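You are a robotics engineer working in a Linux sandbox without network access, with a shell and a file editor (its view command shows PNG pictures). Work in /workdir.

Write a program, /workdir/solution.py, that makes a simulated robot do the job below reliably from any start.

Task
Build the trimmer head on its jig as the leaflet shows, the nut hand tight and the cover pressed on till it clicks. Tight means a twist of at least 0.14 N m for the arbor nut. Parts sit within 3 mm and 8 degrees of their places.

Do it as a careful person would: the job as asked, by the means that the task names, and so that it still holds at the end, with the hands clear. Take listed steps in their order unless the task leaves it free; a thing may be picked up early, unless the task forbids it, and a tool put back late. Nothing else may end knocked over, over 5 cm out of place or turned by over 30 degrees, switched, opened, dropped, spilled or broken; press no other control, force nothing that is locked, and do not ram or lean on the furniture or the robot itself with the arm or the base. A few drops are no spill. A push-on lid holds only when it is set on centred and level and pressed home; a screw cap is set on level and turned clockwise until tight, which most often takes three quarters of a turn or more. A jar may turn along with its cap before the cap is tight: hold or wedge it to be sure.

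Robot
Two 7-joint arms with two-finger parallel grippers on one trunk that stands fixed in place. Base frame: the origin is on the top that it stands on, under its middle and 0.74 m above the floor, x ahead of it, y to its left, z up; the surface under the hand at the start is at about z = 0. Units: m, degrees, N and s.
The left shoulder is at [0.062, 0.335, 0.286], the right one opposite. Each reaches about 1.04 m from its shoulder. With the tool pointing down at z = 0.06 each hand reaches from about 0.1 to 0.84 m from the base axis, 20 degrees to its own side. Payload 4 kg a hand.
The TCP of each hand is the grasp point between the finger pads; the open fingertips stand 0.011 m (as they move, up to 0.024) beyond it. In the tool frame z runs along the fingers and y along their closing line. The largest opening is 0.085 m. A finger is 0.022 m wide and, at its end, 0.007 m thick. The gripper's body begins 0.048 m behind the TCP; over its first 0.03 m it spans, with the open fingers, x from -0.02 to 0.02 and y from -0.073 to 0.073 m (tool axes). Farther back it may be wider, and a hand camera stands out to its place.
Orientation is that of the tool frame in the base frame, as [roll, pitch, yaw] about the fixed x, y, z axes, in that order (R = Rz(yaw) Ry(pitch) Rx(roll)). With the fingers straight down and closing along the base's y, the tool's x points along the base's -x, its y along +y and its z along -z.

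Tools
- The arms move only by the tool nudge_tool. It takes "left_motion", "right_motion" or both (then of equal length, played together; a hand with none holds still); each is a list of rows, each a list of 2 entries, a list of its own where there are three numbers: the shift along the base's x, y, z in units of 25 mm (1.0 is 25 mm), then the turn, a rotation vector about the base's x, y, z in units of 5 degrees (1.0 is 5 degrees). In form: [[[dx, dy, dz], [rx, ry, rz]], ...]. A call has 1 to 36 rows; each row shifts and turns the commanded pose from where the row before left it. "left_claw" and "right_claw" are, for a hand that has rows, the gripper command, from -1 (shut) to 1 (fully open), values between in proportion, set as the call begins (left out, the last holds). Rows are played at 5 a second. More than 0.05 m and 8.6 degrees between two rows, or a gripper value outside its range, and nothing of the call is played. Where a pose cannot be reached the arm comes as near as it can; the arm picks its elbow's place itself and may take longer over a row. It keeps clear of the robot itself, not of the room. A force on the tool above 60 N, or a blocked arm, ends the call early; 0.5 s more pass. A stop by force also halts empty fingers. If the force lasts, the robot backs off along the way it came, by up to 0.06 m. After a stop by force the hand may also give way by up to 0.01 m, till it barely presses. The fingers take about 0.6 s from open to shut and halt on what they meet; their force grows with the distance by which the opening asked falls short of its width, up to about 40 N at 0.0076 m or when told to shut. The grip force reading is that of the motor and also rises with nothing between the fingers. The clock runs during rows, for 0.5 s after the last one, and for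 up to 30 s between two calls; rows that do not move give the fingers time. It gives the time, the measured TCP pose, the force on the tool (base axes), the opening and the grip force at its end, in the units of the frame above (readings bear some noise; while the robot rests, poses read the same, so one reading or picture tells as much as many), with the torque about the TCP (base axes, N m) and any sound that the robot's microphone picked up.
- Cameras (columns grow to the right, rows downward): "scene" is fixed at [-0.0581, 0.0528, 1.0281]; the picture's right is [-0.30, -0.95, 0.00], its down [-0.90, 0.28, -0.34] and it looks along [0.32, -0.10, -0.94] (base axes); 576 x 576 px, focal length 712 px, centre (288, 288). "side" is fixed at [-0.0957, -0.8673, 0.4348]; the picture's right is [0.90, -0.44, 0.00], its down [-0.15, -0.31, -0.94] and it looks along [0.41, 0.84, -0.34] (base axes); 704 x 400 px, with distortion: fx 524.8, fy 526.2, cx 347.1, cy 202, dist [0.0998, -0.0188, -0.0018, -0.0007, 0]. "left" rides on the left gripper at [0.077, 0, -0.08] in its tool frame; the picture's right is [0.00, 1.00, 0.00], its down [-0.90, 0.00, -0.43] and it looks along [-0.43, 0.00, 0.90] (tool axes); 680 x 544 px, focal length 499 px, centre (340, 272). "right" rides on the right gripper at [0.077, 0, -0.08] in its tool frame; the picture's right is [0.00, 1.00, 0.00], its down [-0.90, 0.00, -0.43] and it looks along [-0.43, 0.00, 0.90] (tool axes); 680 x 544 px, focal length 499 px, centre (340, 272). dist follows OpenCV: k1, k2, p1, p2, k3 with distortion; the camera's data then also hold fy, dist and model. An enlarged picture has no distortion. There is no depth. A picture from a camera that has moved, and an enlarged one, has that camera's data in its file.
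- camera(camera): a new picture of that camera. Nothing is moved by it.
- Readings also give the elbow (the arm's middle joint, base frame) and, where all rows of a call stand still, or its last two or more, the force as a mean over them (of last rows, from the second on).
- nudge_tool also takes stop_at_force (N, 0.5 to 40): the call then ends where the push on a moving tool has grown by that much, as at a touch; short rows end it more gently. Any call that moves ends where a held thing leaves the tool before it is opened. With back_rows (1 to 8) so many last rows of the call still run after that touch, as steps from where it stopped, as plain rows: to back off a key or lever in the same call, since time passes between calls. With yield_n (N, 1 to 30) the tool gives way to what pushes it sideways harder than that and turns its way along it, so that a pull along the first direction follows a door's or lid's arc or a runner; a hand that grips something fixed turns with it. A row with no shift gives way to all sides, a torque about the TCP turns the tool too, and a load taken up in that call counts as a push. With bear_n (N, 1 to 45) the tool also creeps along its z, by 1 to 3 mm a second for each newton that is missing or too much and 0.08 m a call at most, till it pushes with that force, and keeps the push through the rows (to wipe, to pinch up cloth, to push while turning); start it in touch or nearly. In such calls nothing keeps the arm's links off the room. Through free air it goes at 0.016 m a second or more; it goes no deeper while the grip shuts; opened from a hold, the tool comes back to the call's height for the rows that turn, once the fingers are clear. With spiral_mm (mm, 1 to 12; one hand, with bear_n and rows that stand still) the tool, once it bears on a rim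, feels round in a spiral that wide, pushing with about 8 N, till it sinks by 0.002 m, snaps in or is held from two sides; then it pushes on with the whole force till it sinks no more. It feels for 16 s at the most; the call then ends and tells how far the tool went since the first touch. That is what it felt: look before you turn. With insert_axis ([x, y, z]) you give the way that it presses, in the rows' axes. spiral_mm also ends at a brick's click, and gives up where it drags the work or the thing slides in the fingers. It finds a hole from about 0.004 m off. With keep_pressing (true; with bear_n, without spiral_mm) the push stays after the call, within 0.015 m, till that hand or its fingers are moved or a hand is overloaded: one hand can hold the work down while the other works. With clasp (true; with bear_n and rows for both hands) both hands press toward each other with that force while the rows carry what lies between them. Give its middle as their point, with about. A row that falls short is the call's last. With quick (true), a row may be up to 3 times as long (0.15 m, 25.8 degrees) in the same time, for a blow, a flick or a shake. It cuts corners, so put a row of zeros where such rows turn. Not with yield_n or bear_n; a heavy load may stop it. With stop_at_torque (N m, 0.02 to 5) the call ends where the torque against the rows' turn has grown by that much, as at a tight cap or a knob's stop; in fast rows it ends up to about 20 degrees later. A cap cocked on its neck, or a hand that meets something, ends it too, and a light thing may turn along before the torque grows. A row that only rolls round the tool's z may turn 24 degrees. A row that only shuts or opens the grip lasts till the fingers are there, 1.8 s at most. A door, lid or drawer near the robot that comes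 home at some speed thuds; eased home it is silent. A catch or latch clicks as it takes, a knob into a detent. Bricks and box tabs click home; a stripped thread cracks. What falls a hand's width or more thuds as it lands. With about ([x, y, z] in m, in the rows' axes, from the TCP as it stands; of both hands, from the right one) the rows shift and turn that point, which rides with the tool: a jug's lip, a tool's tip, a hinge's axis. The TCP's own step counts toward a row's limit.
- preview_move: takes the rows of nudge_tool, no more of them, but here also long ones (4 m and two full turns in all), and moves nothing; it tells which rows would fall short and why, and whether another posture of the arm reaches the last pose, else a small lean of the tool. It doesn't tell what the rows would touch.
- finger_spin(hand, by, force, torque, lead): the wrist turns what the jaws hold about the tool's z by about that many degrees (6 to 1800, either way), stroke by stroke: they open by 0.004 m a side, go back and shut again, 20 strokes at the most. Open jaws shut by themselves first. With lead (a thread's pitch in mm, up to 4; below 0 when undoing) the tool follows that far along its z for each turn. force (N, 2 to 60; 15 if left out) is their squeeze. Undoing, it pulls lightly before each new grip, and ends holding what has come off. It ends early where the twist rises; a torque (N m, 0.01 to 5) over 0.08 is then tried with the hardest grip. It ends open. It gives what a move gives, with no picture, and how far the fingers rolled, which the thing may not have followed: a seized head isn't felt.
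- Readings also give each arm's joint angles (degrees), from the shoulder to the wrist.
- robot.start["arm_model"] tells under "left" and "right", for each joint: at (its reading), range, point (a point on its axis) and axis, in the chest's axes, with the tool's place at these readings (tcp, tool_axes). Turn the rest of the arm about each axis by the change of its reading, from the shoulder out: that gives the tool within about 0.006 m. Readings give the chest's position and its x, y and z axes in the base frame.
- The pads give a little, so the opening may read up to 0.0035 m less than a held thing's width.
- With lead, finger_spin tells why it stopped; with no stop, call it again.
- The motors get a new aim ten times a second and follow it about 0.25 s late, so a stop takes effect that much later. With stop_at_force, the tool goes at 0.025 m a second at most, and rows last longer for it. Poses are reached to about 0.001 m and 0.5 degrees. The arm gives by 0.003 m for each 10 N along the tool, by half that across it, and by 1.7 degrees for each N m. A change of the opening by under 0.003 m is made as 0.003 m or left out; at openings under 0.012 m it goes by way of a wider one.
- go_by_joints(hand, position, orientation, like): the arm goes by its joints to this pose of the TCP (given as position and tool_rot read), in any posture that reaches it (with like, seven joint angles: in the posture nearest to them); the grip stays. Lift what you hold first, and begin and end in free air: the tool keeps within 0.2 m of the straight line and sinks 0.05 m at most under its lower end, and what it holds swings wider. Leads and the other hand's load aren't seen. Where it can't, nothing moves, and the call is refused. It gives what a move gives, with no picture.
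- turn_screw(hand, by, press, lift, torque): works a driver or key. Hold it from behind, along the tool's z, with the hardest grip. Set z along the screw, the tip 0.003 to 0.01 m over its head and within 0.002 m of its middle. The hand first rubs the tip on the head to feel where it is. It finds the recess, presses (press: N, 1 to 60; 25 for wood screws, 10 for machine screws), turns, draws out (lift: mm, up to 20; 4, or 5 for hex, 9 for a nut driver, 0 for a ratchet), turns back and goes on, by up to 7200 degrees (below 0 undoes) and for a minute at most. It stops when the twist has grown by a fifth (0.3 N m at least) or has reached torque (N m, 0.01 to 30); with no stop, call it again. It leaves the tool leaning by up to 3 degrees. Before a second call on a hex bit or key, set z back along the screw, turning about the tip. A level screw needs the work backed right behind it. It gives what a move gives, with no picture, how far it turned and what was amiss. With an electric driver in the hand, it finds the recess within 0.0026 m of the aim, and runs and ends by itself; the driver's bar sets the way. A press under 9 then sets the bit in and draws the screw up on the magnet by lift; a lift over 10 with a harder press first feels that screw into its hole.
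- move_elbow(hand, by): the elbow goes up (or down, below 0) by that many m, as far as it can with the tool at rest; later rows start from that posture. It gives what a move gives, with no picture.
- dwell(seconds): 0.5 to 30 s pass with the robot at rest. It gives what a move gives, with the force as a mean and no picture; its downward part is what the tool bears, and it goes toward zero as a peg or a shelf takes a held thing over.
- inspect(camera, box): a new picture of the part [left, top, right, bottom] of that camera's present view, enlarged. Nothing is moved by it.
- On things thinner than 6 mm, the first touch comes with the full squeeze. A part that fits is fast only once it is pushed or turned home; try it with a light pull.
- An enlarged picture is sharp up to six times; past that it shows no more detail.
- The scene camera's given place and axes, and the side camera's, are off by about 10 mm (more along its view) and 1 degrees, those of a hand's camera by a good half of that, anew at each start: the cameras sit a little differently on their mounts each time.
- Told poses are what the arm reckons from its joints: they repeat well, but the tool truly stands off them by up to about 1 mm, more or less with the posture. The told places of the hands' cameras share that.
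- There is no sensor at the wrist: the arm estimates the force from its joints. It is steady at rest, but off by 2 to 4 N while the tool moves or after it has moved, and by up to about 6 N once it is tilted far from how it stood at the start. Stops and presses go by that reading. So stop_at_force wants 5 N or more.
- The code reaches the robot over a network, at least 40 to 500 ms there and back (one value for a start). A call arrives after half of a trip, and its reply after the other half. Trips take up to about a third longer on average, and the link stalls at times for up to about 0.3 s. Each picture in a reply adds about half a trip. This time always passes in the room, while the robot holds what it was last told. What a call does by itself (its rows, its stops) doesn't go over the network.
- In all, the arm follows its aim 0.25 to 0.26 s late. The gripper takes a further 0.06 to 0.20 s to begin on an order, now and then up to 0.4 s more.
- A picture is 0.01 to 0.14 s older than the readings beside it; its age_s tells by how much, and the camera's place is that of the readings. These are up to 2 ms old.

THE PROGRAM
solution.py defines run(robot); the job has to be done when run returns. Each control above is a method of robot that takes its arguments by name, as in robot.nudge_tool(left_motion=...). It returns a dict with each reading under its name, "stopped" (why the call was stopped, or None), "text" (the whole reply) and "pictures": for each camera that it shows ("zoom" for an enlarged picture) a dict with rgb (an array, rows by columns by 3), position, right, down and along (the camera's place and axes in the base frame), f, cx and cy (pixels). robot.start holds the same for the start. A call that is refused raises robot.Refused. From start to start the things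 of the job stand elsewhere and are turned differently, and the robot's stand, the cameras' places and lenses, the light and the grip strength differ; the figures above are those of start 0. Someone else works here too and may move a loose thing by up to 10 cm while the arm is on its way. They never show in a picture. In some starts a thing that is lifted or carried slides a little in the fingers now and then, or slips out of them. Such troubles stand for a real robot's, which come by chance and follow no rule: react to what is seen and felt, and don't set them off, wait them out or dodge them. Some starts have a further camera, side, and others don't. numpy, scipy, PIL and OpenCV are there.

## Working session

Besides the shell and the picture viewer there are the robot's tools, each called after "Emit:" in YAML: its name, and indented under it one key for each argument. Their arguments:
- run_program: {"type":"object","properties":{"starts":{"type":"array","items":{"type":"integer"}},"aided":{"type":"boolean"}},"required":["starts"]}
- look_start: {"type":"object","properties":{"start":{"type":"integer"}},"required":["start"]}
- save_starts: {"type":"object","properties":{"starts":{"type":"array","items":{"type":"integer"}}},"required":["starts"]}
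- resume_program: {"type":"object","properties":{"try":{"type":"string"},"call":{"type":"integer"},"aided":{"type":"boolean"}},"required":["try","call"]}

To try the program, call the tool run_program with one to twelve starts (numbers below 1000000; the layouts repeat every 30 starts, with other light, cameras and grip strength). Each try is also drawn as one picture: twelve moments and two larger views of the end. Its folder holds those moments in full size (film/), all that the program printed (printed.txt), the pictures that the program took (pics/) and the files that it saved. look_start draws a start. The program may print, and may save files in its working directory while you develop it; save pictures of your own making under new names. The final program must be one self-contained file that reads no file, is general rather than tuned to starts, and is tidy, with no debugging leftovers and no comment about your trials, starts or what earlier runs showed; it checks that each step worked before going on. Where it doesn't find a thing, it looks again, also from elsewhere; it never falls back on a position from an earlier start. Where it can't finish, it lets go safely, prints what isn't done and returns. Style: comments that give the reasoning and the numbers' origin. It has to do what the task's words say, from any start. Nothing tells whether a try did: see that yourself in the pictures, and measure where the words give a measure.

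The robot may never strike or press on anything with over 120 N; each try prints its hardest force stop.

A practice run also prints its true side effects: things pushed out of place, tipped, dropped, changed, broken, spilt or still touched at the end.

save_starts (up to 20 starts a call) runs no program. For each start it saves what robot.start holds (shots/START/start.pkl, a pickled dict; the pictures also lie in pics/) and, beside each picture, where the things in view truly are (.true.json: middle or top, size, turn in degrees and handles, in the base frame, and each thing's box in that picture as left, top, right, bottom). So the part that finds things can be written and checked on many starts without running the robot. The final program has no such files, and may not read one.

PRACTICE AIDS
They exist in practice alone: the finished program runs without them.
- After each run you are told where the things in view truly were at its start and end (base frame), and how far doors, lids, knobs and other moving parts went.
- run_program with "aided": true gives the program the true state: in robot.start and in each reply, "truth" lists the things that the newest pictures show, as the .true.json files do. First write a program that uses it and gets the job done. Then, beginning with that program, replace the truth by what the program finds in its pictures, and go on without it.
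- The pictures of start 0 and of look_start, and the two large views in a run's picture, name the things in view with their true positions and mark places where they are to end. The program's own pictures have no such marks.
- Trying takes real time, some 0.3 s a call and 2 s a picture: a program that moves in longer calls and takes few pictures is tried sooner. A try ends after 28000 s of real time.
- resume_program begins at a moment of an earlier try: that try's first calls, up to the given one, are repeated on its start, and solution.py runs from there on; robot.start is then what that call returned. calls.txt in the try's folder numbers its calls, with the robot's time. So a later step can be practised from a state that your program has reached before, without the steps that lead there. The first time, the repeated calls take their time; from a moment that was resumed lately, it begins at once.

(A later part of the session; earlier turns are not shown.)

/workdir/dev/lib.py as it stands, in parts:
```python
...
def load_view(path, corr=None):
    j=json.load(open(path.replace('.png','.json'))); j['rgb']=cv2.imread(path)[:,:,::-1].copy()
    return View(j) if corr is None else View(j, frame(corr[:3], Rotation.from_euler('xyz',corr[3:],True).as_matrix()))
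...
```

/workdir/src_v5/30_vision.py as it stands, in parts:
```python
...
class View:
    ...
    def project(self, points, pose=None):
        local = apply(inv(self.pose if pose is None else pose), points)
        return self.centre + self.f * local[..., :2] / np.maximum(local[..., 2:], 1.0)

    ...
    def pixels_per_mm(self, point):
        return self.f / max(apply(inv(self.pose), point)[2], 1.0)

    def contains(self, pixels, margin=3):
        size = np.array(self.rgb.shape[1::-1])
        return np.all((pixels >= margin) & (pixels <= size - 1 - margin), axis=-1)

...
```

```bash
cd /workdir && ls runs/055_start204 && tail -3 runs/055_start204/calls.txt && grep -il "thud" runs/055*/*.txt; cat dev/mont.py | head -20; python3 - <<'EOF'
exec(open('/workdir/dev/lib.py').read())
d='/workdir/runs/055_start204'
for f in sorted(glob.glob(d+'/pics/*.png')):
    try: v=load_view(f)
    except Exception as e: continue
    P=np.array([[402,-5,73.],[498,-5,73.]]); px=v.project(P)
    if v.contains(px,20).all() and v.pixels_per_mm(P[0])>2: print(os.path.basename(f),px.round().tolist(),round(v.pixels_per_mm(P[0]),1))
print()
d='/workdir/runs/055_start4513'
for f in sorted(glob.glob(d+'/pics/*zoom*.png')):
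    v=load_view(f); n=int(os.path.basename(f)[:3])
    if 95<n<200: print(os.path.basename(f), v.pose[:3,3].round(), round(v.f), end=' | ')
EOF
grep finger_spin runs/055_start4513/calls.txt
```

```text
calls.txt
film
film.png
pics
printed.txt
solution.py
393 644.0 s nudge_tool
394 644.1 s preview_move
395 647.5 s nudge_tool
import sys,cv2,numpy as np,os
# usage: mont.py out cols width gamma files...
out,cols,w,g=sys.argv[1],int(sys.argv[2]),int(sys.argv[3]),float(sys.argv[4])
I=[]
for f in sys.argv[5:]:
    im=cv2.imread(f); h=int(w*0.8); s=min(w/im.shape[1],h/im.shape[0])
    im=cv2.resize(im,None,fx=s,fy=s,interpolation=cv2.INTER_AREA); im=(255*(im/255.)**g).astype(np.uint8)
    c=np.zeros((h,w,3),np.uint8); c[:im.shape[0],:im.shape[1]]=im[:h,:w]
    cv2.putText(c,'/'.join(f.split('/')[-2:])[:-4][-30:],(4,16),0,0.5,(0,255,255),1); I.append(c)
while len(I)%cols: I.append(np.zeros_like(I[0]))
cv2.imwrite('/workdir/pics/'+out+'.png',np.vstack([np.hstack(I[i:i+cols]) for i in range(0,len(I),cols)]))
034_zoom.png [[420.0, 179.0], [307.0, 464.0]] 4.0
037_zoom.png [[506.0, 328.0], [161.0, 275.0]] 3.6
041_zoom.png [[331.0, 466.0], [318.0, 220.0]] 2.8
044_zoom.png [[175.0, 348.0], [510.0, 288.0]] 3.5
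050_zoom.png [[498.0, 365.0], [165.0, 311.0]] 3.4
054_zoom.png [[339.0, 453.0], [344.0, 106.0]] 3.5
057_zoom.png [[196.0, 383.0], [502.0, 344.0]] 3.2
061_zoom.png [[285.0, 185.0], [396.0, 468.0]] 4.0
082_right.png [[282.0, 348.0], [408.0, 131.0]] 2.6
099_zoom.png [[291.0, 401.0], [27.0, 208.0]] 3.0
100_left.png [[292.0, 401.0], [29.0, 208.0]] 3.0
110_zoom.png [[355.0, 407.0], [37.0, 169.0]] 3.7
116_left.png [[398.0, 343.0], [273.0, 127.0]] 2.5
131_left.png [[418.0, 447.0], [234.0, 193.0]] 3.2
151_left.png [[398.0, 350.0], [272.0, 132.0]] 2.6
168_right.png [[28.0, 312.0], [346.0, 311.0]] 3.3
182_right.png [[283.0, 353.0], [409.0, 135.0]] 2.6
209_right.png [[284.0, 348.0], [411.0, 129.0]] 2.6
227_left.png [[412.0, 437.0], [233.0, 183.0]] 3.2
239_left.png [[399.0, 342.0], [273.0, 125.0]] 2.5
361_zoom.png [[186.0, 250.0], [519.0, 243.0]] 3.5
362_right.png [[200.0, 292.0], [486.0, 286.0]] 3.0
368_zoom.png [[135.0, 279.0], [588.0, 274.0]] 4.7
374_right.png [[283.0, 350.0], [408.0, 133.0]] 2.6
388_zoom.png [[183.0, 305.0], [556.0, 112.0]] 4.2
389_right.png [[222.0, 375.0], [486.0, 238.0]] 3.0
397_zoom.png [[132.0, 340.0], [621.0, 81.0]] 5.6
402_right.png [[279.0, 352.0], [405.0, 134.0]] 2.6
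417_zoom.png [[467.0, 308.0], [194.0, 246.0]] 2.8
418_left.png [[467.0, 308.0], [194.0, 246.0]] 2.8
426_zoom.png [[475.0, 305.0], [163.0, 236.0]] 3.2

107_zoom.png [ 330. -356.  199.] 1995 | 109_zoom.png [ 324. -358.  127.] 1608 | 114_zoom.png [ 323. -357.  155.] 1206 | 118_zoom.png [392. -64. 190.] 1207 | 131_zoom.png [281.   4. 209.] 1906 | 143_zoom.png [ 504. -308.  198.] 528 | 145_zoom.png [ 504. -308.  125.] 1639 | 150_zoom.png [ 503. -309.  153.] 1222 | 153_zoom.png [434. -44. 202.] 1225 | 155_zoom.png [434. -45. 202.] 1225 | 159_zoom.png [ 433. -152.  153.] 1225 | 168_zoom.png [ 432. -151.  124.] 1635 | 174_zoom.png [ 433. -151.  153.] 1225 | 177_zoom.png [432. -44. 203.] 1225 | 186_zoom.png [433. -47. 214.] 1911 | 198_zoom.png [ 342. -197.  128.] 1748 | 101 226.6 s finger_spin
102 296.6 s finger_spin
103 334.6 s finger_spin
```

View /workdir/runs/055_start204/film.png

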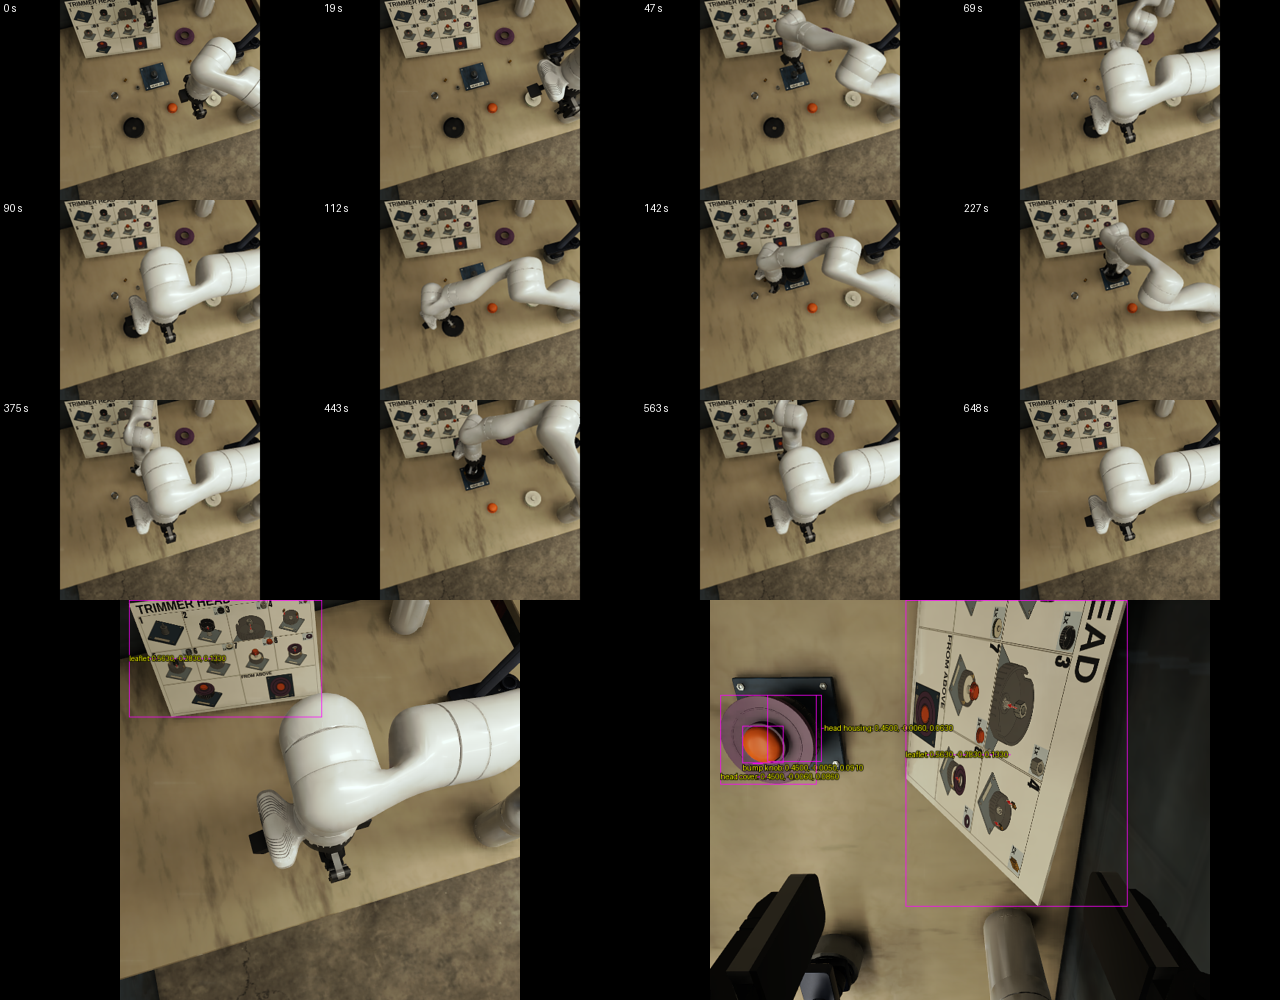

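```bash
cd /workdir && python3 dev/mont.py chk 3 440 0.65 runs/055_start204/pics/{374_right,402_right,426_zoom}.png runs/055_start4513/pics/{150_zoom,153_zoom,186_zoom}.png
```

```text
(no output)
```

View /workdir/pics/chk.png

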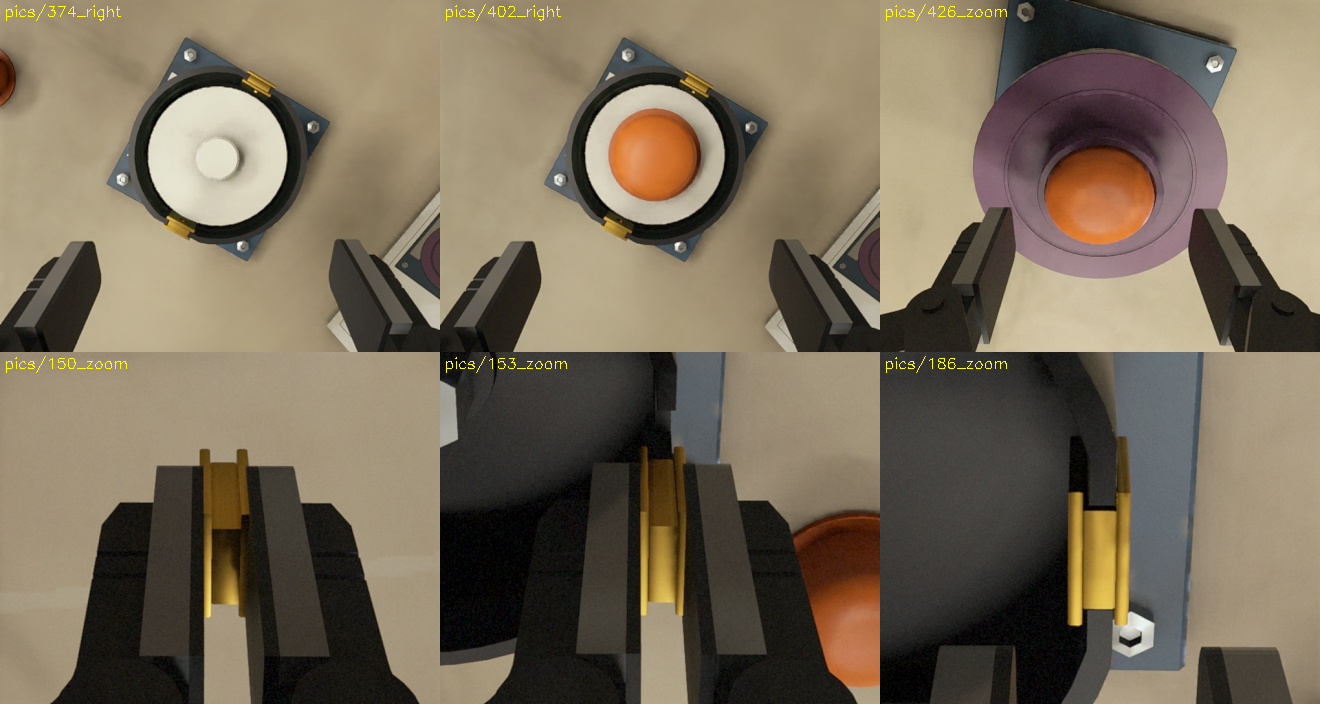

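```bash
cd /workdir && cmp solution.py runs/055_start6715/solution.py && echo identical && cat runs/055*/printed.txt | sort | uniq -c
```

```text
identical
     12 The trimmer head is built.
      1 Trying again, as the eyelet can't be made out between the fingers.
      3 Trying again, as the housing is no longer under the hand.
      1 Trying again, as the part has slipped from the left hand.
      2 Trying again, as the part has slipped from the right hand.
      1 Trying again, as the spool is no longer under the hand.
```

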